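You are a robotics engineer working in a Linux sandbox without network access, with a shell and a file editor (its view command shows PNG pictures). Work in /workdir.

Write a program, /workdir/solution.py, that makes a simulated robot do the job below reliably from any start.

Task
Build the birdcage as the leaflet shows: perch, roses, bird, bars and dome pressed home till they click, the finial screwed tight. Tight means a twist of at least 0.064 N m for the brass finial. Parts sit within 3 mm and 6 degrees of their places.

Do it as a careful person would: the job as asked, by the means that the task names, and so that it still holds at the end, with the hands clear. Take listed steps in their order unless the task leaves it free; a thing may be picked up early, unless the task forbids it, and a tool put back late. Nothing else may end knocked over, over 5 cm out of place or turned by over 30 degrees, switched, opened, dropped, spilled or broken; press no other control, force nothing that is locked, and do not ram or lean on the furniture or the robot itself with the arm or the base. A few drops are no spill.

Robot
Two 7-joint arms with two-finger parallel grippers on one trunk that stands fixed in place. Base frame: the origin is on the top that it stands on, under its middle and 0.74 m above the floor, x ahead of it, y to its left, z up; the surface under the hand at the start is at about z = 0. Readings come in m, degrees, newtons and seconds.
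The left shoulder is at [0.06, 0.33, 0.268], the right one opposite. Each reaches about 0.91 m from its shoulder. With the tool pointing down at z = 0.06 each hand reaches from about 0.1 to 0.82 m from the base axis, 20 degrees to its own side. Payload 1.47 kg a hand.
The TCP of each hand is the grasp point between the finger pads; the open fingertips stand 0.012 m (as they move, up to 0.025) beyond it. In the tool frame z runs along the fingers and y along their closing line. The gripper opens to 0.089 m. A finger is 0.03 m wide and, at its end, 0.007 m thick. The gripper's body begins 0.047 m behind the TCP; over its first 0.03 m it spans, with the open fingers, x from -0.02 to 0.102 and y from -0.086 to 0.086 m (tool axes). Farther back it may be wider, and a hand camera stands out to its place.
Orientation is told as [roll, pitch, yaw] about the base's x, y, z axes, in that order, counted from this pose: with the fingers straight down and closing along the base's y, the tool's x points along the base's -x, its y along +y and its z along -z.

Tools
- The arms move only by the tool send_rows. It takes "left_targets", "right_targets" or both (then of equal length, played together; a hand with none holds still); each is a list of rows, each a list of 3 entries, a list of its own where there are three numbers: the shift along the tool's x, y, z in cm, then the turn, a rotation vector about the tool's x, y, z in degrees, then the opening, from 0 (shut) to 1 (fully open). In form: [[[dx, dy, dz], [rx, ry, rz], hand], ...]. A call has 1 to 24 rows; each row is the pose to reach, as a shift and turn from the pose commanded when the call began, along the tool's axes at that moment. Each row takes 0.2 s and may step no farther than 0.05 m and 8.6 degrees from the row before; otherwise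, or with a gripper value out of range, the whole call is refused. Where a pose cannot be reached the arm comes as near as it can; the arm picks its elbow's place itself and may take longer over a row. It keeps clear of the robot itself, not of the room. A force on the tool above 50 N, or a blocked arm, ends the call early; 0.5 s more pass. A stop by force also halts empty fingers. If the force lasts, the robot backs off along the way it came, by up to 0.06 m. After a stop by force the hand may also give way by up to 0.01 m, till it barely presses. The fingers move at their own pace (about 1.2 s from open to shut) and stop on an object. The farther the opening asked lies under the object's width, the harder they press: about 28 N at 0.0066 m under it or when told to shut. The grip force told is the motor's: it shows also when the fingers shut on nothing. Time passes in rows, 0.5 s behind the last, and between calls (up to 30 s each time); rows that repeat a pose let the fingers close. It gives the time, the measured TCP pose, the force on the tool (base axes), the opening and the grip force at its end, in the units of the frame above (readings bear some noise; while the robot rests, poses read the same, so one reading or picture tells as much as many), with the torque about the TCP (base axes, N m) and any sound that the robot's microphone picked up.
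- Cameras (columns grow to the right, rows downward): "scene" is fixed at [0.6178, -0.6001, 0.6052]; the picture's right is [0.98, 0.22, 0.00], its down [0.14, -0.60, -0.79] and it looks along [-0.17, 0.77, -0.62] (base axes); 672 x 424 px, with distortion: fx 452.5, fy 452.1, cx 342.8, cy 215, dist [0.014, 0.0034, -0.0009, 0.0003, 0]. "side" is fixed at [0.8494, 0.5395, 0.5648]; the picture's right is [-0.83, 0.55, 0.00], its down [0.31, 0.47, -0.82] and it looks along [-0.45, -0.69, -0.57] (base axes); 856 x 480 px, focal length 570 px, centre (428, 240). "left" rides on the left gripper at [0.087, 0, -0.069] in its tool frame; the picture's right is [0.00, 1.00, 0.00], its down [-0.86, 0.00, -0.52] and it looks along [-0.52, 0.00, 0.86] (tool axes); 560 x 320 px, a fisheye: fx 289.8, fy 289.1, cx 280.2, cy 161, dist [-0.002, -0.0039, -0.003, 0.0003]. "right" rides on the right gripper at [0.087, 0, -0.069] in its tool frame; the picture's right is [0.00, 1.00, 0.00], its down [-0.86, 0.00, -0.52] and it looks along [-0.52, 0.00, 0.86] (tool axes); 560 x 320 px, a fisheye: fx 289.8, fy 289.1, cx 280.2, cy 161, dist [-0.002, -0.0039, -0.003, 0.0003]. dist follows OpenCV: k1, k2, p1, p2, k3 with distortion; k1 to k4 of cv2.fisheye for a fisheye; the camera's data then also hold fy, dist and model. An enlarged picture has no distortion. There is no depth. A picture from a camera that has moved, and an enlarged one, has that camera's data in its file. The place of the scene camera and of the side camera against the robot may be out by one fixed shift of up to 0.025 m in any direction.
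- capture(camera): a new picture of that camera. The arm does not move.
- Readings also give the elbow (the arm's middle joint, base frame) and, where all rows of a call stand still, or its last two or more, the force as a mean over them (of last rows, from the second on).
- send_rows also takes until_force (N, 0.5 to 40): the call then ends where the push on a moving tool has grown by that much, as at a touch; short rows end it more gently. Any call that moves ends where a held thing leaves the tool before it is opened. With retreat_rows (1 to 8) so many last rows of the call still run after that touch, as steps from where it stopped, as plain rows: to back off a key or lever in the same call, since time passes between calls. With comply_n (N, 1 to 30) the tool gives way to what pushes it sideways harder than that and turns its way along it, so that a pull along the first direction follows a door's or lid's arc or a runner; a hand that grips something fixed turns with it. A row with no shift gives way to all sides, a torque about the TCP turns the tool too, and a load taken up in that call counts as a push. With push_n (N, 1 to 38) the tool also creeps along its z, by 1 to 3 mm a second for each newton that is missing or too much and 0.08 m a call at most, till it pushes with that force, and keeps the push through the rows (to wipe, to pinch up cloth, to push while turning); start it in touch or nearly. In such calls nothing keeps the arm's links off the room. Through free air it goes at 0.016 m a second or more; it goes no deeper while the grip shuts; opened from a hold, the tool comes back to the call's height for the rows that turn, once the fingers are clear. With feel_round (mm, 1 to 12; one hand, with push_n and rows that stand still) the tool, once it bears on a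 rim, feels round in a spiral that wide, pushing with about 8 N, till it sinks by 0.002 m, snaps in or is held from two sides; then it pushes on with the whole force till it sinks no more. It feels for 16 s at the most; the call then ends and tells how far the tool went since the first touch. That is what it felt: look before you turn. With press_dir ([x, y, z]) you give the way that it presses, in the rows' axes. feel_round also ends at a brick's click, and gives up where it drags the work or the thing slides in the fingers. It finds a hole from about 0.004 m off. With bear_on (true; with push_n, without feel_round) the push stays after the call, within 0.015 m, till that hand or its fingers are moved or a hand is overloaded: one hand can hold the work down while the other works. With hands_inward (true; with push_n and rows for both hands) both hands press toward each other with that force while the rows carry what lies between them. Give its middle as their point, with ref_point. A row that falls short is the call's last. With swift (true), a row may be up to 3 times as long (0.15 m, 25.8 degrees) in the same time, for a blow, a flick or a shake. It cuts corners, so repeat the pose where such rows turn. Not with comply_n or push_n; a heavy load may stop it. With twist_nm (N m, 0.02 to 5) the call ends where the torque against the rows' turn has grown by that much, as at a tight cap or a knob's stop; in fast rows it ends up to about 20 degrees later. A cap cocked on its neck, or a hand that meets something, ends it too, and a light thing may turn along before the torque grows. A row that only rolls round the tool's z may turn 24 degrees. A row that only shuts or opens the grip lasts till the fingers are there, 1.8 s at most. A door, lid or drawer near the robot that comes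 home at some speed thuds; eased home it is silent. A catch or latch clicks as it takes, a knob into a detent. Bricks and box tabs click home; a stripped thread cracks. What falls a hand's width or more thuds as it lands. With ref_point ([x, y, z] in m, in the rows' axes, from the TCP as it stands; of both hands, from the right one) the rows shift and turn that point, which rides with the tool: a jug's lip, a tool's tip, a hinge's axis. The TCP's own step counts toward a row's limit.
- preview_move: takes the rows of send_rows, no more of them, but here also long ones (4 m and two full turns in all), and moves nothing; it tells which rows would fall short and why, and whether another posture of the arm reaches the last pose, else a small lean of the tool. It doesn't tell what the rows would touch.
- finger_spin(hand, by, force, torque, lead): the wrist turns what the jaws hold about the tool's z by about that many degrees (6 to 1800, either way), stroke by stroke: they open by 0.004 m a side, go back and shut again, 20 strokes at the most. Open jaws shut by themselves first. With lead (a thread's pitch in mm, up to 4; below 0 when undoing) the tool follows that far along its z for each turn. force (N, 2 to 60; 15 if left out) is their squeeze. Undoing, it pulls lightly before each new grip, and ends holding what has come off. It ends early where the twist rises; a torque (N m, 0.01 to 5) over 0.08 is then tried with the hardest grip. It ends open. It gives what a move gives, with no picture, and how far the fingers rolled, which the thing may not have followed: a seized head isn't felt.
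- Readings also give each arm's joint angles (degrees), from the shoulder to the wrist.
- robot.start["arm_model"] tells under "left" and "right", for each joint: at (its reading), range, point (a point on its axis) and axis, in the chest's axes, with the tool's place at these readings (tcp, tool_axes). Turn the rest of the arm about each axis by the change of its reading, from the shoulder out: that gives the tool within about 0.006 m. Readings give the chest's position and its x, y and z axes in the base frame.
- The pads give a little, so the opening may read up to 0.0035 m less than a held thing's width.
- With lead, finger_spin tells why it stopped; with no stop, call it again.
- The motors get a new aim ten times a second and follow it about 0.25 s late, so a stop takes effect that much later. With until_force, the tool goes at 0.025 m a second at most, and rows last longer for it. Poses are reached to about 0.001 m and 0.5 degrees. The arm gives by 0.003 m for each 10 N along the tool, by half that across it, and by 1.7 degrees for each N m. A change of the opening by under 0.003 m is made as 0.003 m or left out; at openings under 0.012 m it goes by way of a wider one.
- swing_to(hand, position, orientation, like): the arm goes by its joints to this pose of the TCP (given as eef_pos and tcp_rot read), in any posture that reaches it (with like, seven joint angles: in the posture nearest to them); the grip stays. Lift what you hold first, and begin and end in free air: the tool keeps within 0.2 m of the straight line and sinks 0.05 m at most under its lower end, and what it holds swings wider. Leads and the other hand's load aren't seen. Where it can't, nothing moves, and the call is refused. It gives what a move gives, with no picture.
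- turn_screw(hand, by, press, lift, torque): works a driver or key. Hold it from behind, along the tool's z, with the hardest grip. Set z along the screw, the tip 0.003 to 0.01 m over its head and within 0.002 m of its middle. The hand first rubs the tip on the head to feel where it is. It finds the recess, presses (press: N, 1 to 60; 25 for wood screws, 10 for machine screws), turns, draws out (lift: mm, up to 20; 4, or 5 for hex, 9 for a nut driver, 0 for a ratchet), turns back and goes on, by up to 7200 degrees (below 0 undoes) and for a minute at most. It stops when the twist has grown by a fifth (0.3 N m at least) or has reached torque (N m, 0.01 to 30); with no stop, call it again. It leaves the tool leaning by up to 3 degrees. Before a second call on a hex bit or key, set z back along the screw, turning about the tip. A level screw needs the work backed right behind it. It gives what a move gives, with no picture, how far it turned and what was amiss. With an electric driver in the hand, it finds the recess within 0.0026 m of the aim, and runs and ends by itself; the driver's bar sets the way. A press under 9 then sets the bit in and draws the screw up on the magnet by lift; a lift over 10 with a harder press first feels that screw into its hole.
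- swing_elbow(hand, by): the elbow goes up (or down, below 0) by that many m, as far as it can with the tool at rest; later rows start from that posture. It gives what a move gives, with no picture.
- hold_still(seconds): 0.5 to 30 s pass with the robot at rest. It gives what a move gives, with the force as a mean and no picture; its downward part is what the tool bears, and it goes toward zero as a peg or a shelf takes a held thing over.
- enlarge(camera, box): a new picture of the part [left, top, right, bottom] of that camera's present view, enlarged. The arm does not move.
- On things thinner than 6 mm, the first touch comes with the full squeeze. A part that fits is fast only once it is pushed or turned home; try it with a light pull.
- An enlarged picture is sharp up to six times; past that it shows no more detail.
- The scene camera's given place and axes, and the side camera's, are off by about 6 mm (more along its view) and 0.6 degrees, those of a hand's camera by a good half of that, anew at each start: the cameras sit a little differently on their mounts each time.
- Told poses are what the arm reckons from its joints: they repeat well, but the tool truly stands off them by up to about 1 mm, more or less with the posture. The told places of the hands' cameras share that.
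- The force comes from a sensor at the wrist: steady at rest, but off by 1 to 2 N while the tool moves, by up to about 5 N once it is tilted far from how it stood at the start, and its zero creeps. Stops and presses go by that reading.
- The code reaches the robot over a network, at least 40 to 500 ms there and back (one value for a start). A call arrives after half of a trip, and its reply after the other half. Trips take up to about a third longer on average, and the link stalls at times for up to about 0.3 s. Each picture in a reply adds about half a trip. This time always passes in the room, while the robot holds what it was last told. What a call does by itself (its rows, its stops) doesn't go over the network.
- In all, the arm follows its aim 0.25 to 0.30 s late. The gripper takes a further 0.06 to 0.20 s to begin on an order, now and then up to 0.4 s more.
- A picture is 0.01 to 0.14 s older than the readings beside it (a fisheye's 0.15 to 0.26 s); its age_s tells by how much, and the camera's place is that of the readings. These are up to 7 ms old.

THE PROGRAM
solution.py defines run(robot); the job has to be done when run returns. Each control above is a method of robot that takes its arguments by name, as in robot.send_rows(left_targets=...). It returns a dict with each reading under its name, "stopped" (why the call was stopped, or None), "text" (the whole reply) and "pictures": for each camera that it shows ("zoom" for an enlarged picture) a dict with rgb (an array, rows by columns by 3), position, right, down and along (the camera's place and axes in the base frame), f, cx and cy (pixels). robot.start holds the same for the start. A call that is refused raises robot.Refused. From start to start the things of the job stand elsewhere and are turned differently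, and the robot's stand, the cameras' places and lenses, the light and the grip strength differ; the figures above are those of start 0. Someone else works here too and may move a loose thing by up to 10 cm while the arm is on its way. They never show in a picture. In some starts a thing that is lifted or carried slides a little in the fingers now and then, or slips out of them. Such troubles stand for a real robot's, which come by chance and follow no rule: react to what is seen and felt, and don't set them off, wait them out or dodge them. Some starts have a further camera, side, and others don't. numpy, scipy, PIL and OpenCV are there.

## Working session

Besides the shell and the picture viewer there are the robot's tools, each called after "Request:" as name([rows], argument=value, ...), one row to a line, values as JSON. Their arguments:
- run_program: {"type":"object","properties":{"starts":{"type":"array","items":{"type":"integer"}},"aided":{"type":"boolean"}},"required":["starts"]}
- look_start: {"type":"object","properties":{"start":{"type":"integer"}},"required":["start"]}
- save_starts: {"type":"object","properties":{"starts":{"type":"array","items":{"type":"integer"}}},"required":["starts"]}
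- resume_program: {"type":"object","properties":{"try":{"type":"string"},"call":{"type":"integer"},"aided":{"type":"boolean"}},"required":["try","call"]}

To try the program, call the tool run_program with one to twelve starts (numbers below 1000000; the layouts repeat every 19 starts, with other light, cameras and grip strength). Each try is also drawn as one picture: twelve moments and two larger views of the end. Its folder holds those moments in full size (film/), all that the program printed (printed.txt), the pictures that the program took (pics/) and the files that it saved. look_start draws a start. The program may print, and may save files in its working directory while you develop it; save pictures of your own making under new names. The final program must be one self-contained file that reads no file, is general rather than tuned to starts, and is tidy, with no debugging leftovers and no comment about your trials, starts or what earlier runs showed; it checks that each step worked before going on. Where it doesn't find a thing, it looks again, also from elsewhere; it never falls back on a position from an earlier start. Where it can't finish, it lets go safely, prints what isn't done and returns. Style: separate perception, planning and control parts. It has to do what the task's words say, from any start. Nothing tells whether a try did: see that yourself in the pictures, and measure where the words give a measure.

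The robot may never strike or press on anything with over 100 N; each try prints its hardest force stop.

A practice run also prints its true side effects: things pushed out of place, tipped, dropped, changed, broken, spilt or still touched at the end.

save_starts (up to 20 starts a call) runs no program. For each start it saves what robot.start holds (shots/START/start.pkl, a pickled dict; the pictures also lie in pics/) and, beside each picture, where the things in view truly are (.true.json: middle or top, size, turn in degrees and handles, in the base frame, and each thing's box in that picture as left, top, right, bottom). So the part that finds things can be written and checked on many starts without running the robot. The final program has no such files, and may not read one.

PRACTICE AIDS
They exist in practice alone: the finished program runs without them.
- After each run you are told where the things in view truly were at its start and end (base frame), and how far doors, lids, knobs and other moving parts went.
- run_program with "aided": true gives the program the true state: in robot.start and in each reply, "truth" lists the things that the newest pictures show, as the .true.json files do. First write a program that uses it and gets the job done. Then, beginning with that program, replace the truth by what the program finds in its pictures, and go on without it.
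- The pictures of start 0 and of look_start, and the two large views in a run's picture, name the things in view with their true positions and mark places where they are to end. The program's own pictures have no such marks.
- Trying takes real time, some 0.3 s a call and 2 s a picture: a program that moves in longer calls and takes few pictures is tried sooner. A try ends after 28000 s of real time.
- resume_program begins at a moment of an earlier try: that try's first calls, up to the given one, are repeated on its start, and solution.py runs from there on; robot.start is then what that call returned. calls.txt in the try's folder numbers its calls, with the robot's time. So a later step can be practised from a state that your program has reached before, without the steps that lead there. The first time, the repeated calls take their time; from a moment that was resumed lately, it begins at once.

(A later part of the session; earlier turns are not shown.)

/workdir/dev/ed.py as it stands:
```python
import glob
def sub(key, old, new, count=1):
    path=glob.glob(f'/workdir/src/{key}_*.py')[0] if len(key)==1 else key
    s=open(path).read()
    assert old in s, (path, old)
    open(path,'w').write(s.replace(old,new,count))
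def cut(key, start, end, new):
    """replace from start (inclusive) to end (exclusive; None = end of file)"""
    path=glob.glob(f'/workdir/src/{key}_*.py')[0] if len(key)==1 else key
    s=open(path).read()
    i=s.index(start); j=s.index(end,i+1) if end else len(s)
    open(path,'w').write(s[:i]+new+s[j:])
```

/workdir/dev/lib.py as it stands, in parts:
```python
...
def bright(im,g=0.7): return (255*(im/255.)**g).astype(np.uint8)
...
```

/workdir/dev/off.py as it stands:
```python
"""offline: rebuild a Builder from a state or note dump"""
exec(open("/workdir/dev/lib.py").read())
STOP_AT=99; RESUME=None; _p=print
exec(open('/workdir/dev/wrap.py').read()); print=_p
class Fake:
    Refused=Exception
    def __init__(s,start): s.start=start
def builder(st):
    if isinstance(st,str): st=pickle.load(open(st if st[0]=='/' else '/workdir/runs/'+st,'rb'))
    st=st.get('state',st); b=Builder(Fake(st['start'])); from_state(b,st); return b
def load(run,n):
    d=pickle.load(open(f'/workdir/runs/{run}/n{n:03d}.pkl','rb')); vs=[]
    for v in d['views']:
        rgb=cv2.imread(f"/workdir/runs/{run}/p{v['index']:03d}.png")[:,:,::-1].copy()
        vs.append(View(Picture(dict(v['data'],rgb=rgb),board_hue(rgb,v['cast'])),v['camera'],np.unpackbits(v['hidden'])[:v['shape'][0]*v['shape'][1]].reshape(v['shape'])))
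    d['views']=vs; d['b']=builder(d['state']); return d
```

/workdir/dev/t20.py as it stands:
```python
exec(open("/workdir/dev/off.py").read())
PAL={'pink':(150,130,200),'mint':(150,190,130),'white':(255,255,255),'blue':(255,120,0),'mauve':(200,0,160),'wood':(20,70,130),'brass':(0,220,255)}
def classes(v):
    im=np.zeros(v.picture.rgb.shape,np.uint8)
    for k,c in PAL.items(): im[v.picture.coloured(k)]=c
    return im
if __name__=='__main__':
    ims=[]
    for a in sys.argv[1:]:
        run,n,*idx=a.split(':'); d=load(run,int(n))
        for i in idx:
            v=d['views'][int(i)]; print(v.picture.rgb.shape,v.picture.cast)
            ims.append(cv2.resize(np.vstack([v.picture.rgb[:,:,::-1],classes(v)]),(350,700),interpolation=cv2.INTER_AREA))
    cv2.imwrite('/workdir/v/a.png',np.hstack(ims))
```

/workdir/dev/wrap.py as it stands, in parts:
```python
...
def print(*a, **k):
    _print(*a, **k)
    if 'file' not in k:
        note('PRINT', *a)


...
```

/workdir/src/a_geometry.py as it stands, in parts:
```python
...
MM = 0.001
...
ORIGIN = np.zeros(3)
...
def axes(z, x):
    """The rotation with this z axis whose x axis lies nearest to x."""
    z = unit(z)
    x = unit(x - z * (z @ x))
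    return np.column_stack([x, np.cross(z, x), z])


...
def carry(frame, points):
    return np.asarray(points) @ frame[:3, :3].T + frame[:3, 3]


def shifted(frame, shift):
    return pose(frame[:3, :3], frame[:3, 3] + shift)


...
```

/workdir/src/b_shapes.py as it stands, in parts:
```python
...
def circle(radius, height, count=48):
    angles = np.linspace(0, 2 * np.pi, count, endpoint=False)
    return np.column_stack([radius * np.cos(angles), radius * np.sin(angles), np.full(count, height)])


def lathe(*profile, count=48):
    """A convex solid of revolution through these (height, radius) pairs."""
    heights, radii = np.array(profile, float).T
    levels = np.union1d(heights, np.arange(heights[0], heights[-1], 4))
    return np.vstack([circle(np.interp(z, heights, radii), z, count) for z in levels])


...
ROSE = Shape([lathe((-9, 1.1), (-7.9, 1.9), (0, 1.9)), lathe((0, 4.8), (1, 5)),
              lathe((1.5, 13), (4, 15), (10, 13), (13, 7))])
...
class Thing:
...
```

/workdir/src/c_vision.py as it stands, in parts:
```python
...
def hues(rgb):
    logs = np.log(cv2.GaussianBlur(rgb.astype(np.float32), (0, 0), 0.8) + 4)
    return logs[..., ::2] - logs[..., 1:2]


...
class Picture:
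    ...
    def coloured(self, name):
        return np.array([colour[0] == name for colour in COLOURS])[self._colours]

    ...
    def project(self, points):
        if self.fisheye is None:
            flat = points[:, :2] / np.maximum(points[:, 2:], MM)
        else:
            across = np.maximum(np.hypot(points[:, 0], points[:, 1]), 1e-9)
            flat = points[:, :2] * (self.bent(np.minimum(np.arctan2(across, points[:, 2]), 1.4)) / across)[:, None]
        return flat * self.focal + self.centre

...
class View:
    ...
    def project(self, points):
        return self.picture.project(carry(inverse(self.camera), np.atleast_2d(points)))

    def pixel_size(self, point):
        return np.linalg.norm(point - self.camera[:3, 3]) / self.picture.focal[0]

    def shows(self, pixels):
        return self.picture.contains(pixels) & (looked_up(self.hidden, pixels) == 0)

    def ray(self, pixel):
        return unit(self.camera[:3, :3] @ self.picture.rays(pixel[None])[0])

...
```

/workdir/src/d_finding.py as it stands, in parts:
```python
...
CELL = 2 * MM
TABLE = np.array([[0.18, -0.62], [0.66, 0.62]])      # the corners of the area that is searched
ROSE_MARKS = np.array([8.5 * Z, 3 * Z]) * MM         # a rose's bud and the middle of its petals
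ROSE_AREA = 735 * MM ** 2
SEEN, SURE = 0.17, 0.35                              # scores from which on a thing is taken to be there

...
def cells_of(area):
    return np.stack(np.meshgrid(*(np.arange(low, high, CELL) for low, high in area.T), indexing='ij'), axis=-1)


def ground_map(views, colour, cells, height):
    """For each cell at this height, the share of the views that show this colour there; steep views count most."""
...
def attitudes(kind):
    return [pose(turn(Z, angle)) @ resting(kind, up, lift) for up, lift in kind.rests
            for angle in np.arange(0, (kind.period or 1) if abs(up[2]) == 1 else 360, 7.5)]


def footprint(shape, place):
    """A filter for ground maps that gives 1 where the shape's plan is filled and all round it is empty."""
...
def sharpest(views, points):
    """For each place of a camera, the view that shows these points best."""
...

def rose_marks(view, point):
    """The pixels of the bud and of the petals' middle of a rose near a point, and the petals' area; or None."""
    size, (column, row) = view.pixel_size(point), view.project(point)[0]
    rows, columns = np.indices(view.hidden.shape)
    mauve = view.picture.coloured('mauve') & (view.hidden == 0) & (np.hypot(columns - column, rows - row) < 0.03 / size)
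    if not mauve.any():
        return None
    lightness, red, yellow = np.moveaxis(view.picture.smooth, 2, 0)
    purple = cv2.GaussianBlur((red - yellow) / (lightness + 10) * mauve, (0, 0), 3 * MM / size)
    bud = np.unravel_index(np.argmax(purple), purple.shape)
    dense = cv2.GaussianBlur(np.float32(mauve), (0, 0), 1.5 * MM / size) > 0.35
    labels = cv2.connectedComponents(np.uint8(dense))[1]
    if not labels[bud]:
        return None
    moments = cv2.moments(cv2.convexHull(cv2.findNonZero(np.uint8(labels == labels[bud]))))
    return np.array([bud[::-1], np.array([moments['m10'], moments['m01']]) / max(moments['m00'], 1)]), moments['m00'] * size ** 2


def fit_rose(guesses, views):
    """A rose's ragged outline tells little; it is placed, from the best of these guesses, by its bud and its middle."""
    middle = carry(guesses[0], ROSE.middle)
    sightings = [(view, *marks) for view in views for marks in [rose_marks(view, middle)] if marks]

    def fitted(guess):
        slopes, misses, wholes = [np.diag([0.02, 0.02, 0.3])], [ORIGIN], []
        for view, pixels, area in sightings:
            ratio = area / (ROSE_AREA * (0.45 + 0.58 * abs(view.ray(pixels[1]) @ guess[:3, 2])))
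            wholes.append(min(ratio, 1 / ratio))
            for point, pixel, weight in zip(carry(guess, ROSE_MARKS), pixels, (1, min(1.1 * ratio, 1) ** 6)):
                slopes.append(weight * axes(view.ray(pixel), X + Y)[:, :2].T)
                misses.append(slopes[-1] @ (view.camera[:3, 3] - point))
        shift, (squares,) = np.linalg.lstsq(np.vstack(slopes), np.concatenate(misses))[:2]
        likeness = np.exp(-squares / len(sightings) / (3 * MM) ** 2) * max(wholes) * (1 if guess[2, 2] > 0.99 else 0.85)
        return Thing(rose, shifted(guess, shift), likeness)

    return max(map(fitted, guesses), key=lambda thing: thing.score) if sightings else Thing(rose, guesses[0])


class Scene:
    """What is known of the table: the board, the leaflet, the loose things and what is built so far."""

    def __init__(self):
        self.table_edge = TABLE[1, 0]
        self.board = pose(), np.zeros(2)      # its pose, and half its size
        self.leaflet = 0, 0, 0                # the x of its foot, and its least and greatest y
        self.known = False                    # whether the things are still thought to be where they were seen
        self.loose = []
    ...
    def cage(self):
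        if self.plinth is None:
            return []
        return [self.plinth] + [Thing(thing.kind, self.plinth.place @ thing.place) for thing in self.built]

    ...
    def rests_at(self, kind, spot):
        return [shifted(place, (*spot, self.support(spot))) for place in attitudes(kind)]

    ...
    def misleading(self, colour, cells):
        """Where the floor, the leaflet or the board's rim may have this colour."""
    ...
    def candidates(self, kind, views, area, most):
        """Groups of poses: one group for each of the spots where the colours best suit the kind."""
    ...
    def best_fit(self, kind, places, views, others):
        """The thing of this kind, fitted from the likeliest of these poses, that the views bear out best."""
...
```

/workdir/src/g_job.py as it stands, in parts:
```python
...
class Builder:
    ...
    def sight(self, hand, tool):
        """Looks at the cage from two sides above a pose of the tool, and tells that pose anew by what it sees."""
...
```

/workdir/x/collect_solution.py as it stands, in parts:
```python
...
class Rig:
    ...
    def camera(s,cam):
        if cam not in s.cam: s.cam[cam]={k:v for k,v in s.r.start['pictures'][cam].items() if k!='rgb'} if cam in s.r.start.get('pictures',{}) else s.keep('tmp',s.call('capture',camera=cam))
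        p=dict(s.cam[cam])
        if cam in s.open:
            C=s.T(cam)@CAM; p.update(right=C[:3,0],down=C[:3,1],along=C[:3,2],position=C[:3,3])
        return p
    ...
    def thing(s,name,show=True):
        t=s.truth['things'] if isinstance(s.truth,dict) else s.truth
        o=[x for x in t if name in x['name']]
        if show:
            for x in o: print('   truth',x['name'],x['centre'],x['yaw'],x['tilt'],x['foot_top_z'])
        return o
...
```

View /workdir/v/a.png

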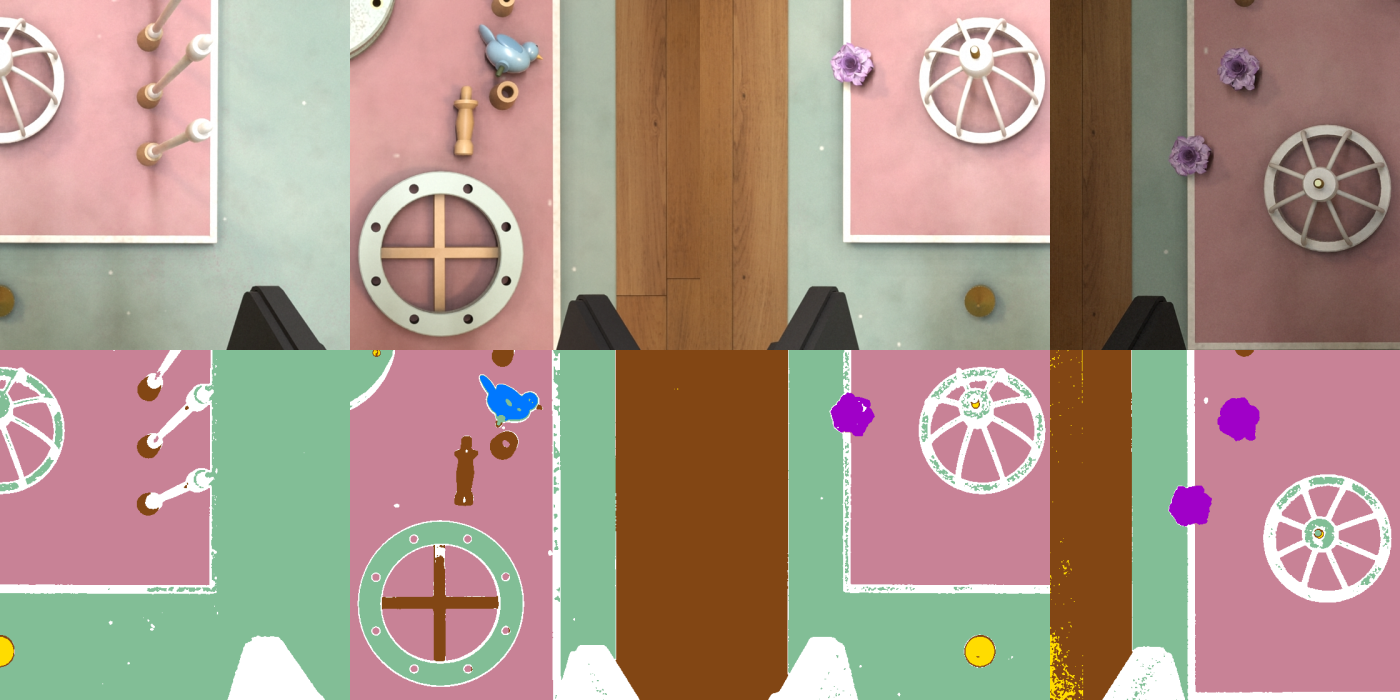

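```bash
cd /workdir; cat > dev/t21.py <<'E'
exec(open("/workdir/dev/off.py").read())
for run,kind in (('024_start16',stand),('024_start7',stand),('024_start2',rose)):
    d=load(run,3); s=d['b'].scene; views=d['views']
    cells=cells_of(TABLE); share=ground_map(views,kind.colour,cells,0.02)*~s.misleading(kind.colour,cells)
    suits=cv2.filter2D(share,-1,footprint(kind.shape,attitudes(kind)[0]))
    for g in s.candidates(kind,views,TABLE,26 if kind is stand else 4):
        t=s.best_fit(kind,g,views,s.cage()); m=carry(g[0],kind.shape.middle); i=np.round((m[:2]-TABLE[0])/CELL).astype(int)
        print(run,(m/MM).round(),'suits %.2f score %.2f'%(suits[tuple(i)],t.score),(t.middle/MM).round(1))
        if kind is rose:
            vs=sharpest(views,t.cloud)
            for v in vs:
                mk=rose_marks(v,m); print('    ',v.camera[:3,3],v.pixel_size(m)/MM,v.shows(v.project(m)),mk and (mk[0].ravel(),mk[1]/MM**2))
    if run=='024_start16':
        for y in (-0.025,-0.07,0.225,0.27):
            i=np.round((np.array([0.345,y])-TABLE[0])/CELL).astype(int); print(y,suits[i[0]-4:i[0]+5,i[1]-4:i[1]+5].max())
E
python3 dev/t21.py
```

```text
024_start16 [524.  14.  18.] suits 0.86 score 0.49 [524.1  13.5  18. ]
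024_start16 [ 572. -610.    7.] suits 0.61 score 0.05 [ 572.5 -610.     7. ]
024_start16 [ 374. -602.    7.] suits 0.72 score 0.03 [ 374.1 -602.2    7. ]
024_start16 [ 372. -558.    7.] suits 0.69 score 0.07 [ 372.8 -558.5    7. ]
024_start16 [ 552. -558.    7.] suits 0.68 score 0.08 [ 552.9 -558.     7. ]
024_start16 [ 306. -576.    7.] suits 0.68 score 0.02 [ 306.2 -575.8    7. ]
024_start16 [ 344. -558.    7.] suits 0.67 score 0.07 [ 344.3 -558.3    7. ]
024_start16 [496.   2.  18.] suits 0.64 score 0.16 [495.2   0.7  18. ]
024_start16 [ 308. -608.    7.] suits 0.62 score 0.05 [ 307.3 -608.6    7. ]
024_start16 [494. -22.  18.] suits 0.63 score 0.26 [493.2 -26.3  18. ]
024_start16 [ 492. -602.    7.] suits 0.62 score 0.02 [ 492.  -601.7    7. ]
024_start16 [ 488. -558.    7.] suits 0.62 score 0.06 [ 487.7 -558.     7. ]
024_start16 [524. 154.  18.] suits 0.62 score 0.40 [525.1 153.8  18. ]
024_start16 [524. 216.  18.] suits 0.62 score 0.50 [526.2 216.1  18. ]
024_start16 [ 348. -604.    7.] suits 0.61 score 0.01 [ 348.2 -604.     7. ]
024_start16 [ 538. -606.    7.] suits 0.60 score 0.02 [ 537.8 -605.9    7. ]
024_start16 [ 516. -558.    7.] suits 0.59 score 0.06 [ 516.5 -558.2    7. ]
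024_start16 [ 374. -570.    7.] suits 0.60 score 0.12 [ 374.3 -567.4    7. ]
024_start16 [ 538. -556.    7.] suits 0.60 score 0.06 [ 537.3 -558.     7. ]
024_start16 [ 518. -604.    7.] suits 0.59 score 0.01 [ 517.9 -604.     7. ]
024_start16 [ 560. -576.    7.] suits 0.58 score 0.18 [ 565.2 -575.     7. ]
024_start16 [ 468. -584.    7.] suits 0.57 score 0.08 [ 464.8 -584.5    7. ]
024_start16 [ 572. -604.    7.] suits 0.60 score 0.12 [ 575.7 -602.5    7. ]
024_start16 [ 476. -106.   18.] suits 0.56 score 0.08 [ 472.8 -106.2   18. ]
024_start16 [ 460. -556.    7.] suits 0.56 score 0.06 [ 460.1 -557.9    7. ]
024_start16 [522.  84.  18.] suits 0.55 score 0.39 [525.6  85.   18. ]
-0.025 0.46584234
-0.07 0.4881416
0.225 0.40936688
0.27 0.4581323
024_start7 [524. -86.  18.] suits 0.80 score 0.46 [522.6 -86.1  18. ]
024_start7 [520. -24.  18.] suits 0.67 score 0.32 [525.8 -15.   18. ]
024_start7 [540. -48.  18.] suits 0.65 score 0.21 [545.4 -50.8  18. ]
024_start7 [524.  54.  18.] suits 0.64 score 0.41 [525.9  54.8  18. ]
024_start7 [ 472. -206.   18.] suits 0.59 score 0.10 [ 463.1 -200.5   18. ]
024_start7 [ 346. -170.   18.] suits 0.52 score 0.48 [ 344.4 -170.2   18. ]
024_start7 [ 346. -260.   18.] suits 0.51 score 0.49 [ 343.9 -260.2   18. ]
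024_start7 [ 346. -124.   18.] suits 0.50 score 0.42 [ 344.5 -125.    18. ]
024_start7 [ 346. -214.   18.] suits 0.49 score 0.44 [ 344.2 -215.2   18. ]
024_start7 [348. 260.  18.] suits 0.46 score 0.43 [346.5 260.3  18. ]
024_start7 [348. 124.  18.] suits 0.43 score 0.44 [346.4 125.2  18. ]
024_start7 [348. 170.  18.] suits 0.43 score 0.33 [346.5 170.5  18. ]
024_start7 [348. 214.  18.] suits 0.42 score 0.41 [346.5 215.4  18.1]
024_start7 [ 472. -232.   18.] suits 0.40 score 0.11 [ 470.5 -241.9   18. ]
024_start7 [ 504. -206.   18.] suits 0.39 score 0.13 [ 512.5 -208.6   18. ]
024_start7 [532. -42.  18.] suits 0.56 score 0.13 [530.7 -37.2  18. ]
024_start7 [ 452. -206.   18.] suits 0.38 score 0.05 [ 447.9 -210.3   18. ]
024_start7 [522. -18.  18.] suits 0.62 score 0.31 [525.9 -14.8  18. ]
024_start7 [ 472. -174.   18.] suits 0.28 score 0.05 [ 470.8 -167.5   18. ]
024_start7 [ 478. -206.   18.] suits 0.52 score 0.12 [ 470.7 -200.7   18. ]
024_start2 [564. 182.  20.] suits 0.87 score 0.03 [565.6 179.9  19. ]
     [0.4305 0.4014 0.3663] 1.4874751869217462 [ True] (array([184.    ,   0.    , 185.8895,   4.5836]), np.float64(390.5207991964415))
     [0.431  0.0714 0.3669] 1.3375139709788813 [False] (array([183.    , 244.    , 183.2936, 243.4336]), np.float64(285.3365077989095))
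     [0.4308 0.2215 0.3665] 0.5093334078140096 [ True] (array([218.    , 247.    , 224.6338, 248.7389]), np.float64(954.5378045006329))
024_start2 [524. 116.  20.] suits 0.83 score 0.86 [524.7 116.7  26.5]
     [ 0.4305 -0.0722  0.3688] 1.405071407898839 [ True] (array([354.    ,  17.    , 352.4955,  18.8774]), np.float64(732.4377203403806))
     [0.4308 0.2215 0.3665] 0.5102770890599101 [ True] (array([298.    , 106.    , 302.1254, 110.7431]), np.float64(988.0221840620238))
     [0.431  0.0714 0.3669] 0.4937550659686506 [ True] (array([298.    , 431.    , 302.5629, 431.5378]), np.float64(920.2006989830572))
024_start2 [532. 116.  20.] suits 0.70 score 0.85 [524.7 116.7  26.5]
     [ 0.4305 -0.0722  0.3688] 1.411665794132067 [ True] (array([354.    ,  17.    , 352.4955,  18.8774]), np.float64(739.3289166136548))
     [0.4308 0.2215 0.3665] 0.5131052469519128 [ True] (array([298.    , 106.    , 302.1254, 110.7431]), np.float64(999.0045554389444))
     [0.431  0.0714 0.3669] 0.4966729169257237 [ True] (array([297.    , 431.    , 302.5629, 431.5378]), np.float64(931.1087066951346))
024_start2 [526. 124.  20.] suits 0.61 score 0.84 [524.7 116.7  26.5]
     [ 0.4305 -0.0722  0.3688] 1.4196248434648062 [ True] (array([354.    ,  17.    , 352.4955,  18.8774]), np.float64(747.6891722836984))
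     [0.4308 0.2215 0.3665] 0.5079965750236023 [ True] (array([298.    , 106.    , 302.1254, 110.7431]), np.float64(979.2106440344032))
     [0.431  0.0714 0.3669] 0.4959266011966229 [ True] (array([297.    , 431.    , 302.5629, 431.5378]), np.float64(928.3125849016021))
```

```bash
cd /workdir; grep -H "inspect rose" runs/0[12]*/log.txt | tr -s ' ' | sed 's/runs.//; s/.log.txt://' | cut -c1-130 | awk '{print $1,$7,$9,$10,$11,$12,$13,$14,$15,$16,$17,$18}' | tail -62
```

```text
020_start18 True [0.5596 0.142 0.022 ] [-0.0018 -0.0023 1. ] [001] 
020_start18 True [0.5595 0.1416 0.022 ] [-0.002 -0.0022 1. ] [002] 
020_start18 True [ 0.5556 -0.017 0.0225] [ 0.0002 -0.002 1. ] [005]
020_start18 True [ 0.5558 -0.0166 0.0228] [-0.0004 -0.0027 1. ] [006] 
023_start0 True [ 0.4045 -0.0958 0.022 ] [0.0001 0.0012 1. ] [009]
023_start0 True [ 0.4047 -0.0964 0.022 ] [-0.0005 0.001 1. ] [010]
023_start10 True [0.5495 0.1142 0.022 ] [-0.0005 0. 1. ] [009] 
023_start10 True [0.5494 0.1143 0.0221] [-0.0008 -0.0002 1. ] [010]  
023_start10 True [0.5417 0.2124 0.0222] [ 0.0001 -0.0005 1. ] [014] 
023_start10 True [0.5412 0.2125 0.0227] [0.0001 0.0003 1. ] [015]  
023_start18 True [0.5596 0.1421 0.022 ] [-0.0002 0.0003 1. ] [008] 
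023_start18 True [0.5594 0.1419 0.022 ] [ 0.0002 -0.0004 1. ] [009]
023_start18 True [ 0.5529 -0.0173 0.0266] [0.0003 0.001 1. ] [012] 
023_start18 False [ 0.5529 -0.0173 0.0266] [0.0003 0.001 1. ] [013] 
023_start18 True [ 0.5555 -0.0174 0.0223] [ 0.0002 -0.0002 1. ] [015]
023_start18 True [ 0.5557 -0.0175 0.022 ] [0.0006 0.0006 1. ] [016]
023_start7 True [0.5234 0.1166 0.023 ] [ 0.0006 -0.0007 1. ] [009]
023_start7 True [0.5248 0.1168 0.0244] [ 0.0013 -0.0013 1. ] [010] 
024_start0 True [ 0.4016 -0.0962 0.0271] [0. 0. 1.] [009]  
024_start0 True [ 0.4041 -0.0965 0.0217] [0. 0. 1.] [010]  
024_start0 True [ 0.4039 -0.0967 0.0226] [0. 0. 1.] [011]  
024_start0 True [0.2983 0.1398 0.0271] [0. 0. 1.] [014]   
024_start0 True [0.2995 0.1397 0.0238] [0. 0. 1.] [015]   
024_start0 True [0.2986 0.1398 0.0271] [0. 0. 1.] [016]   
024_start0 True [0.2995 0.1394 0.0251] [0. 0. 1.] [017]   
024_start0 True [0.3005 0.1401 0.0216] [0. 0. 1.] [018]   
024_start0 True [0.2984 0.1396 0.0271] [0. 0. 1.] [019]   
024_start0 True [0.2994 0.1395 0.0253] [0. 0. 1.] [020]   
024_start0 True [0.3004 0.1403 0.0217] [0. 0. 1.] [021]   
024_start0 True [0.2983 0.1395 0.0271] [0. 0. 1.] [022]   
024_start0 True [0.2993 0.1393 0.0251] [0. 0. 1.] [023]   
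024_start0 True [0.3003 0.1401 0.0216] [0. 0. 1.] [024]   
024_start0 True [0.2988 0.1397 0.0271] [0. 0. 1.] [025]   
024_start0 True [0.2993 0.1394 0.0258] [0. 0. 1.] [026]   
024_start0 True [0.3005 0.1402 0.022 ] [0. 0. 1.] [027]  
024_start10 True [0.5411 0.2123 0.022 ] [0. 0. 1.] [009]  
024_start10 True [0.5415 0.2124 0.0212] [0. 0. 1.] [010]   
024_start10 True [0.5413 0.2122 0.022 ] [0. 0. 1.] [011]  
024_start10 True [0.5476 0.1135 0.027 ] [0. 0. 1.] [014]  
024_start10 True [0.55 0.1149 0.0211] [0. 0. 1.] [015]   
024_start10 True [0.5502 0.1148 0.0207] [0. 0. 1.] [016]   
024_start16 True [0.3881 0.1971 0.022 ] [0. 0. 1.] [009]  
024_start16 True [0.3934 0.1962 0.0321] [0. 0. 1.] [010]   
024_start16 False [0.3934 0.1962 0.0321] [0. 0. 1.] [011]   
024_start16 True [0.3977 0.1976 0.0199] [ 0.5157 -0.3957 0.76 ] [013] 
024_start16 True [0.3998 0.1949 0.0201] [0. 0. 1.] [014]   
024_start16 True [0.3996 0.1949 0.0196] [0. 0. 1.] [015]   
024_start16 True [0.3973 0.1962 0.02 ] [ 0.5629 -0.325 0.76 ] [016]
024_start16 True [0.3975 0.1967 0.0204] [ 0.5629 -0.325 0.76 ] [017] 
024_start16 True [0.3975 0.1966 0.0208] [ 0.5629 -0.325 0.76 ] [018] 
024_start2 True [0.5267 0.1179 0.022 ] [0. 0. 1.] [011]  
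024_start2 True [0.5252 0.1169 0.0257] [0. 0. 1.] [012]   
024_start2 True [0.5252 0.1168 0.0258] [0. 0. 1.] [013]   
024_start5 True [0.5528 0.0495 0.027 ] [0. 0. 1.] [009]  
024_start5 True [0.5554 0.0511 0.021 ] [0. 0. 1.] [010]  
024_start5 True [0.5552 0.0509 0.0216] [0. 0. 1.] [011]   
024_start7 True [0.5279 0.1181 0.022 ] [0. 0. 1.] [009]  
024_start7 True [0.5262 0.1171 0.0262] [0. 0. 1.] [010]   
024_start7 True [0.5262 0.1171 0.026 ] [0. 0. 1.] [011]  
024_start7 True [0.4844 0.0063 0.027 ] [0. 0. 1.] [014]  
024_start7 True [0.4873 0.0063 0.0209] [0. 0. 1.] [015]   
024_start7 True [0.4869 0.006 0.0219] [0. 0. 1.] [016]   
```

```bash
cd /workdir; PYTHONPATH=dev python3 - <<'E'
from ed import *
cut('d','def rose_marks(','class Scene:','''def rose_marks(view, point):
    """The pixel of the bud of a rose near a point and the hull round its petals; None unless all of it is in sight."""
    size, (column, row) = view.pixel_size(point), view.project(point)[0]
    rows, columns = np.indices(view.hidden.shape)
    mauve = view.picture.coloured('mauve') & (view.hidden == 0) & (np.hypot(columns - column, rows - row) < 0.03 / size)
    lightness, red, yellow = np.moveaxis(view.picture.smooth, 2, 0)
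    purple = cv2.GaussianBlur((red - yellow) / (lightness + 10) * mauve, (0, 0), 3 * MM / size)
    bud = np.unravel_index(np.argmax(purple), purple.shape)
    dense = cv2.GaussianBlur(np.float32(mauve), (0, 0), 1.5 * MM / size) > 0.35
    labels = cv2.connectedComponents(np.uint8(dense))[1]
    if not labels[bud] or not view.shows(bud[::-1] + circle(6 * MM / size, 0, 12)[:, :2]).all():
        return None
    return np.array(bud[::-1]), np.float32(cv2.convexHull(cv2.findNonZero(np.uint8(labels == labels[bud]))))


def centre_of(hull):
    moments = cv2.moments(hull)
    return np.array([moments['m10'], moments['m01']]) / max(moments['m00'], 1)


def overlap(hull, other):
    """The area that two hulls share, over that which they cover together."""
    shared = cv2.intersectConvexConvex(hull, other)[0]
    return shared / (cv2.contourArea(hull) + cv2.contourArea(other) - shared)


def fit_rose(guesses, views):
    """A rose's ragged edge tells little; it is placed, from the best of these guesses, by its bud and its petals' hull."""
    middle = carry(guesses[0], ROSE.middle)
    sightings = [(view, *marks) for view in views for marks in [rose_marks(view, middle)] if marks]

    def fitted(guess):
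        slopes, misses, overlaps = [np.diag([0.02, 0.02, 0.5])], [ORIGIN], []
        for view, bud, hull in sightings:
            petals = cv2.convexHull(np.float32(view.project(carry(guess, ROSE.solids[-1]))))
            overlaps.append(overlap(hull, np.float32(petals + centre_of(hull) - centre_of(petals))))
            whole = min(1.1 * cv2.contourArea(hull) / cv2.contourArea(petals), 1) ** 6
            for point, pixel, weight in zip(carry(guess, ROSE_MARKS), (bud, centre_of(hull)), (1, whole)):
                slopes.append(weight * axes(view.ray(pixel), X + Y)[:, :2].T)
                misses.append(slopes[-1] @ (view.camera[:3, 3] - point))
        shift, (squares,) = np.linalg.lstsq(np.vstack(slopes), np.concatenate(misses))[:2]
        likeness = np.exp(-squares / len(sightings) / (3 * MM) ** 2) * np.mean(overlaps) ** 2
        DBG.append((guess[2,2]>0.99,likeness,squares/len(sightings)/MM**2,overlaps,shift/MM,guess[:3,2]))
        return Thing(rose, shifted(guess, shift), likeness)

    return max(map(fitted, guesses), key=lambda thing: thing.score) if sightings else Thing(rose, guesses[0])


''')
sub('d',"ROSE_AREA = 735 * MM ** 2\n","")
E
cat > dev/t22.py <<'E'
exec(open("/workdir/dev/off.py").read())
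DBG=[]
cases=[('024_start16',n) for n in (9,13,14,15,16,17,18)]+[('024_start0',n) for n in (9,11,14,18)]+[('024_start10',11),('024_start10',14),('024_start10',16),('024_start2',11),('024_start2',13),('024_start5',9),('024_start5',11),('024_start7',9),('024_start7',11),('024_start7',16)]
data=[(c,load(*c)) for c in cases]
for prof in eval(sys.argv[1]):
  ROSE.solids[-1]=lathe(*prof)*MM; print(prof)
  for c,d in data:
    DBG.clear(); s=d['b'].scene; m=carry(d['place'],ROSE.middle)
    t=fit_rose(s.rests_at(rose,m[:2]),d['views'])
    u=max([x for x in DBG if x[0]],key=lambda x:x[1]); l=max([x for x in DBG if not x[0]],key=lambda x:x[1])
    print(c,'up %.2f %.1f'%u[1:3],np.round(u[3],2),'| lean %.2f %.1f'%l[1:3],np.round(l[3],2),l[5].round(2),(t.middle/MM).round(1))
E
python3 dev/t22.py "[((1.5,13),(4,15),(10,13),(13,7)),((1.5,14),(3,15.3),(8,13),(13,5))]"
```

```text
((1.5, 13), (4, 15), (10, 13), (13, 7))
('024_start16', 9) up 0.48 0.0 [0.69] | lean 0.51 2.0 [0.8] [ 0.17 -0.63  0.76] [385.6 200.5  20. ]
('024_start16', 13) up 0.42 0.0 [0.65] | lean 0.60 1.8 [0.86] [ 0.56 -0.32  0.76] [397.9 197.1  20. ]
('024_start16', 14) up 0.47 2.3 [0.66 0.9 ] | lean 0.66 1.6 [0.86 0.9 ] [ 0.56 -0.32  0.76] [397.9 196.8  19.6]
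('024_start16', 15) up 0.48 2.3 [0.65 0.9  0.82] | lean 0.62 2.0 [0.85 0.9  0.89] [ 0.52 -0.4   0.76] [397.9 197.1  19.4]
('024_start16', 16) up 0.38 6.7 [0.89] | lean 0.78 0.0 [0.88] [ 0.56 -0.32  0.76] [397.3 196.2  20. ]
('024_start16', 17) up 0.37 3.9 [0.87 0.65] | lean 0.62 1.9 [0.88 0.86] [ 0.56 -0.32  0.76] [397.7 196.7  20.6]
('024_start16', 18) up 0.35 3.2 [0.87 0.65 0.61] | lean 0.65 1.5 [0.88 0.86 0.89] [ 0.56 -0.32  0.76] [397.6 196.6  20.9]
('024_start0', 9) up 0.66 1.7 [0.89] | lean 0.53 1.5 [0.79] [ 0.08 -0.64  0.76] [404.  -96.3  22. ]
('024_start0', 11) up 0.60 1.9 [0.9  0.8  0.89] | lean 0.39 3.3 [0.77 0.86 0.61] [ 0.17 -0.63  0.76] [403.9 -96.7  22.6]
('024_start0', 14) up 0.78 0.5 [0.9] | lean 0.33 1.2 [0.62] [ 0.64 -0.08  0.76] [298.3 139.8  27. ]
('024_start0', 18) up 0.63 1.9 [0.89 0.9  0.86] | lean 0.26 7.6 [0.71 0.88 0.76] [ 0.32 -0.56  0.76] [300.5 140.1  21.6]
('024_start10', 11) up 0.60 0.6 [0.89 0.89 0.62] | lean 0.28 4.5 [0.7  0.61 0.74] [-0.08  0.64  0.76] [541.3 212.2  22. ]
('024_start10', 14) up 0.81 0.1 [0.91] | lean 0.32 7.9 [0.88] [-0.46 -0.46  0.76] [547.6 113.5  27. ]
('024_start10', 16) up 0.62 1.6 [0.88 0.87 0.84] | lean 0.32 5.7 [0.67 0.86 0.82] [ 0.56 -0.32  0.76] [549.7 114.1  22.3]
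('024_start2', 11) up 0.79 0.0 [0.89] | lean 0.35 7.0 [0.87] [-0.6  -0.25  0.76] [524.7 116.8  27. ]
('024_start2', 13) up 0.67 0.6 [0.89 0.89 0.75] | lean 0.22 8.3 [0.64 0.85 0.76] [ 0.6  -0.25  0.76] [525.2 116.8  26.1]
('024_start5', 9) up 0.81 0.6 [0.93] | lean 0.46 4.2 [0.85] [-0.08 -0.64  0.76] [552.8  49.5  27. ]
('024_start5', 11) up 0.54 0.7 [0.9  0.89 0.5 ] | lean 0.35 5.1 [0.86 0.86 0.65] [-0.17 -0.63  0.76] [555.2  50.9  21.7]
('024_start7', 9) up 0.78 0.0 [0.89] | lean 0.33 7.2 [0.86] [-0.52 -0.4   0.76] [525.8 116.9  27. ]
('024_start7', 11) up 0.65 0.3 [0.89 0.89 0.66] | lean 0.24 8.3 [0.73 0.88 0.72] [ 0.32 -0.56  0.76] [526.3 117.   26.2]
('024_start7', 16) up 0.73 0.7 [0.91 0.88 0.87] | lean 0.37 5.4 [0.73 0.89 0.87] [ 0.17 -0.63  0.76] [486.9   6.   21.9]
((1.5, 14), (3, 15.3), (8, 13), (13, 5))
('024_start16', 9) up 0.47 0.0 [0.69] | lean 0.51 1.7 [0.78] [ 0.25 -0.6   0.76] [385.1 200.5  20. ]
('024_start16', 13) up 0.41 0.0 [0.64] | lean 0.64 1.8 [0.88] [ 0.56 -0.32  0.76] [397.9 197.1  20. ]
('024_start16', 14) up 0.46 2.3 [0.65 0.89] | lean 0.67 1.6 [0.89 0.9 ] [ 0.56 -0.32  0.76] [397.9 196.8  19.6]
('024_start16', 15) up 0.47 2.3 [0.65 0.88 0.81] | lean 0.63 2.0 [0.87 0.9  0.88] [ 0.52 -0.4   0.76] [397.9 197.1  19.4]
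('024_start16', 16) up 0.38 6.7 [0.89] | lean 0.82 0.0 [0.9] [ 0.56 -0.32  0.76] [397.3 196.2  20. ]
('024_start16', 17) up 0.37 3.9 [0.87 0.64] | lean 0.65 1.9 [0.9  0.88] [ 0.56 -0.32  0.76] [397.7 196.7  20.6]
('024_start16', 18) up 0.34 3.2 [0.87 0.64 0.58] | lean 0.68 1.5 [0.9  0.88 0.9 ] [ 0.56 -0.32  0.76] [397.6 196.6  20.9]
('024_start0', 9) up 0.64 1.7 [0.88] | lean 0.50 2.7 [0.82] [-0.17 -0.63  0.76] [404.  -96.3  22. ]
('024_start0', 11) up 0.59 1.8 [0.88 0.79 0.88] | lean 0.36 3.3 [0.74 0.85 0.58] [ 0.17 -0.63  0.76] [403.9 -96.7  22.6]
('024_start0', 14) up 0.78 0.5 [0.91] | lean 0.31 1.4 [0.6] [ 0.63 -0.17  0.76] [298.3 139.8  27. ]
('024_start0', 18) up 0.65 1.9 [0.9  0.92 0.88] | lean 0.25 7.7 [0.7  0.89 0.72] [ 0.25 -0.6   0.76] [300.5 140.1  21.6]
('024_start10', 11) up 0.61 0.6 [0.9  0.89 0.62] | lean 0.27 4.5 [0.65 0.59 0.74] [0.   0.65 0.76] [541.3 212.2  22. ]
('024_start10', 14) up 0.83 0.1 [0.91] | lean 0.33 8.1 [0.9] [-0.52 -0.4   0.76] [547.6 113.5  27. ]
('024_start10', 16) up 0.62 1.7 [0.89 0.88 0.83] | lean 0.32 5.7 [0.66 0.88 0.81] [ 0.52 -0.4   0.76] [549.7 114.1  22.3]
('024_start2', 11) up 0.78 0.0 [0.89] | lean 0.36 7.0 [0.88] [-0.6  -0.25  0.76] [524.7 116.8  27. ]
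('024_start2', 13) up 0.67 0.7 [0.89 0.9  0.75] | lean 0.22 8.8 [0.64 0.88 0.77] [ 0.52 -0.4   0.76] [525.2 116.8  26.1]
('024_start5', 9) up 0.80 0.6 [0.93] | lean 0.44 4.6 [0.86] [-0.17 -0.63  0.76] [552.8  49.5  27. ]
('024_start5', 11) up 0.55 0.7 [0.91 0.9  0.5 ] | lean 0.35 5.1 [0.83 0.87 0.64] [-0.08 -0.64  0.76] [555.2  50.9  21.8]
('024_start7', 9) up 0.78 0.0 [0.88] | lean 0.35 7.3 [0.88] [-0.56 -0.32  0.76] [525.8 116.9  27. ]
('024_start7', 11) up 0.65 0.3 [0.89 0.9  0.67] | lean 0.24 8.3 [0.71 0.89 0.73] [ 0.32 -0.56  0.76] [526.3 117.   26.2]
('024_start7', 16) up 0.73 0.7 [0.92 0.88 0.87] | lean 0.37 5.4 [0.7  0.89 0.87] [ 0.17 -0.63  0.76] [486.9   6.   21.9]
```

```bash
cd /workdir; cat > dev/t23.py <<'E'
exec(open("/workdir/dev/t20.py").read().split("if __name__")[0])
ims=[]
for run,n,i in (('024_start16',9,0),('024_start5',11,2),('024_start10',11,2),('024_start7',11,2),('024_start0',11,1)):
    v=load(run,n)['views'][i]; h=hues(v.picture.rgb)-v.picture.cast
    col=[bright(v.picture.rgb[:,:,::-1]),classes(v)]+[cv2.applyColorMap(np.clip(128+h[...,k]*500,0,255).astype(np.uint8),cv2.COLORMAP_TURBO) for k in (0,1)]
    ims.append(np.vstack([cv2.resize(c,(250,250),interpolation=cv2.INTER_AREA) for c in col])); print(v.picture.cast)
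cv2.imwrite('/workdir/v/a.png',np.hstack(ims))
E
python3 dev/t23.py
```

```text
[ 0.352  -0.0394]
[ 0.278  -0.0462]
[ 0.3231 -0.057 ]
[ 0.2989 -0.0157]
[0.3203 0.003 ]
```

View /workdir/v/a.png

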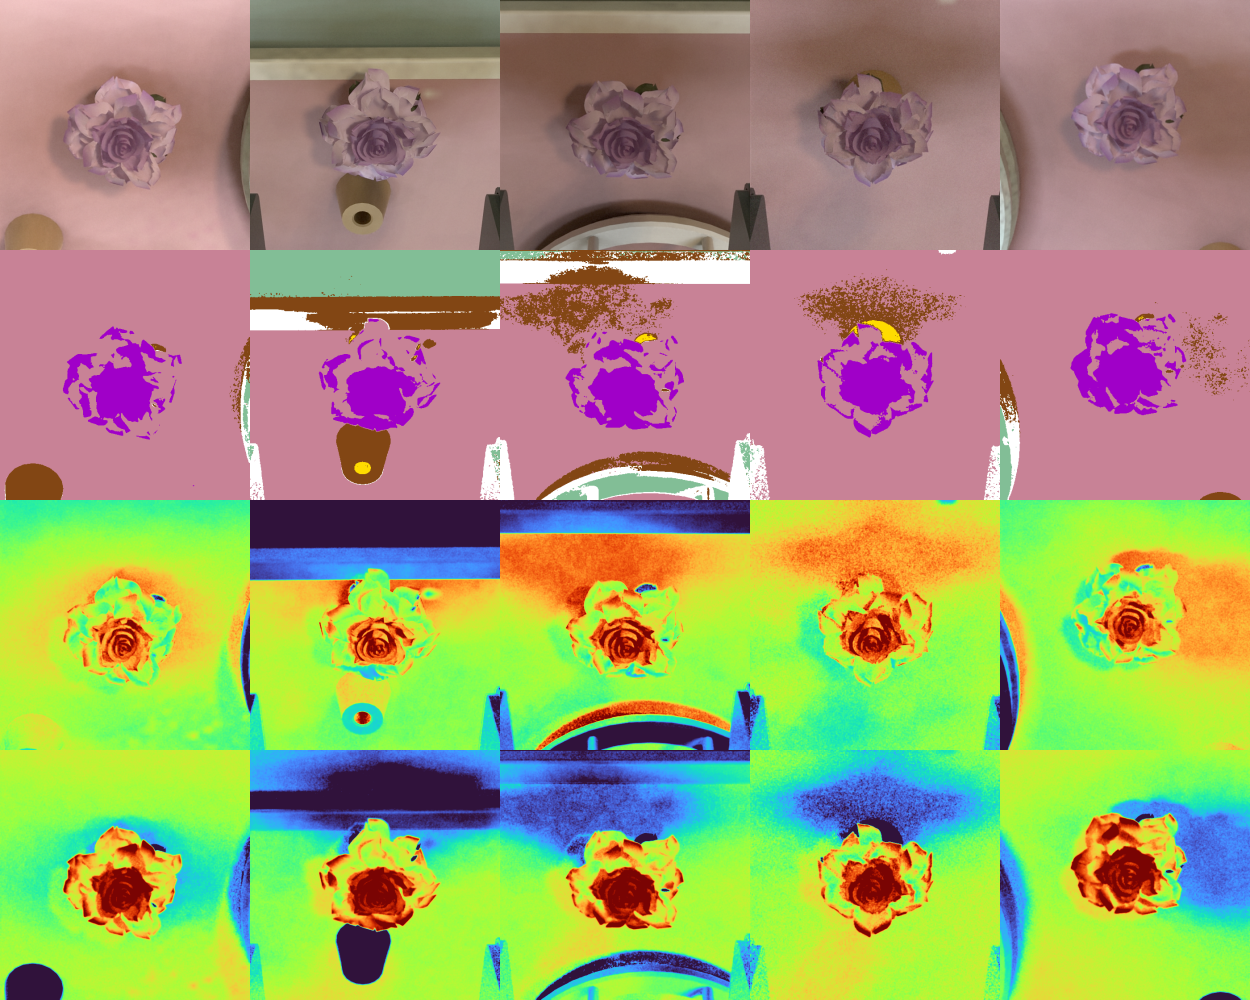

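```bash
cd /workdir; PYTHONPATH=dev python3 - <<'E'
from ed import *
sub('d',"1.5 * MM / size) > 0.35","1.2 * MM / size) > 0.08")
sub('d',"""    if not labels[bud] or not view.shows(bud[::-1] + circle(6 * MM / size, 0, 12)[:, :2]).all():
        return None
    return np.array(bud[::-1]), np.float32(cv2.convexHull(cv2.findNonZero(np.uint8(labels == labels[bud]))))""",
"""    petals = mauve & (labels == labels[bud]) & (np.hypot(columns - bud[1], rows - bud[0]) < 0.022 / size)
    if petals.sum() * size ** 2 < 60 * MM ** 2 or not view.shows(bud[::-1] + circle(6 * MM / size, 0, 12)[:, :2]).all():
        return None
    return np.array(bud[::-1]), np.float32(cv2.convexHull(cv2.findNonZero(np.uint8(petals))))""")
sub('d',"None unless all of it is in sight","None if the bud isn't in sight")
E
python3 dev/t22.py "[((1.5,14),(3,15.3),(8,13),(13,5))]"
```

```text
((1.5, 14), (3, 15.3), (8, 13), (13, 5))
('024_start16', 9) up 0.84 0.1 [0.93] | lean 0.32 6.6 [0.81] [ 0.17 -0.63  0.76] [388.4 197.2  22. ]
('024_start16', 13) up 0.51 0.1 [0.72] | lean 0.61 2.3 [0.89] [ 0.56 -0.32  0.76] [397.9 196.9  20. ]
('024_start16', 14) up 0.49 2.4 [0.73 0.87] | lean 0.65 1.8 [0.88 0.9 ] [ 0.56 -0.32  0.76] [397.8 196.6  19.8]
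('024_start16', 15) up 0.49 2.4 [0.73 0.87 0.81] | lean 0.62 2.2 [0.88 0.9  0.89] [ 0.56 -0.32  0.76] [397.6 196.6  19.6]
('024_start16', 16) up 0.36 7.1 [0.9] | lean 0.83 0.0 [0.91] [ 0.56 -0.32  0.76] [397.2 196.2  20. ]
('024_start16', 17) up 0.40 4.1 [0.88 0.71] | lean 0.67 1.8 [0.91 0.89] [ 0.56 -0.32  0.76] [397.7 196.6  20.7]
('024_start16', 18) up 0.37 3.3 [0.88 0.71 0.6 ] | lean 0.70 1.4 [0.91 0.89 0.9 ] [ 0.56 -0.32  0.76] [397.6 196.5  20.9]
('024_start0', 9) up 0.84 0.2 [0.93] | lean 0.38 6.2 [0.87] [-0.52 -0.4   0.76] [401.8 -96.8  27. ]
('024_start0', 11) up 0.78 0.5 [0.92 0.91 0.9 ] | lean 0.27 7.3 [0.6  0.92 0.81] [ 0.64 -0.08  0.76] [404.  -97.2  22.2]
('024_start0', 14) up 0.75 0.9 [0.91] | lean 0.32 0.8 [0.59] [ 0.63 -0.17  0.76] [298.1 139.9  27.1]
('024_start0', 18) up 0.69 1.6 [0.89 0.92 0.91] | lean 0.32 5.5 [0.59 0.8  0.9 ] [ 0.6  -0.25  0.76] [300.3 140.1  21.8]
('024_start10', 11) up 0.76 0.8 [0.92 0.91 0.9 ] | lean 0.28 4.3 [0.74 0.59 0.68] [-0.25  0.6   0.76] [541.2 212.   22.1]
('024_start10', 14) up 0.83 0.1 [0.91] | lean 0.33 8.0 [0.9] [-0.46 -0.46  0.76] [547.5 113.6  27. ]
('024_start10', 16) up 0.75 0.6 [0.91 0.89 0.89] | lean 0.34 5.9 [0.68 0.88 0.87] [ 0.52 -0.4   0.76] [549.8 114.4  22. ]
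('024_start2', 11) up 0.80 0.0 [0.9] | lean 0.37 7.0 [0.89] [-0.6  -0.25  0.76] [524.7 116.8  27. ]
('024_start2', 13) up 0.79 0.4 [0.9  0.89 0.93] | lean 0.24 8.1 [0.6  0.82 0.9 ] [ 0.64 -0.08  0.76] [525.2 116.8  26.1]
('024_start5', 9) up 0.79 0.6 [0.92] | lean 0.42 5.0 [0.85] [-0.17 -0.63  0.76] [552.7  49.5  27. ]
('024_start5', 11) up 0.71 1.2 [0.91 0.91 0.89] | lean 0.31 5.7 [0.63 0.83 0.82] [ 0.63 -0.17  0.76] [555.1  50.6  22.2]
('024_start7', 9) up 0.80 0.0 [0.9] | lean 0.36 7.2 [0.89] [-0.52 -0.4   0.76] [525.8 116.9  27. ]
('024_start7', 11) up 0.79 0.3 [0.9  0.89 0.92] | lean 0.25 7.9 [0.61 0.84 0.89] [ 0.63 -0.17  0.76] [526.2 117.   26.4]
('024_start7', 16) up 0.74 0.7 [0.91 0.89 0.87] | lean 0.36 5.6 [0.74 0.9  0.83] [-0.08 -0.64  0.76] [487.    6.   21.9]
```

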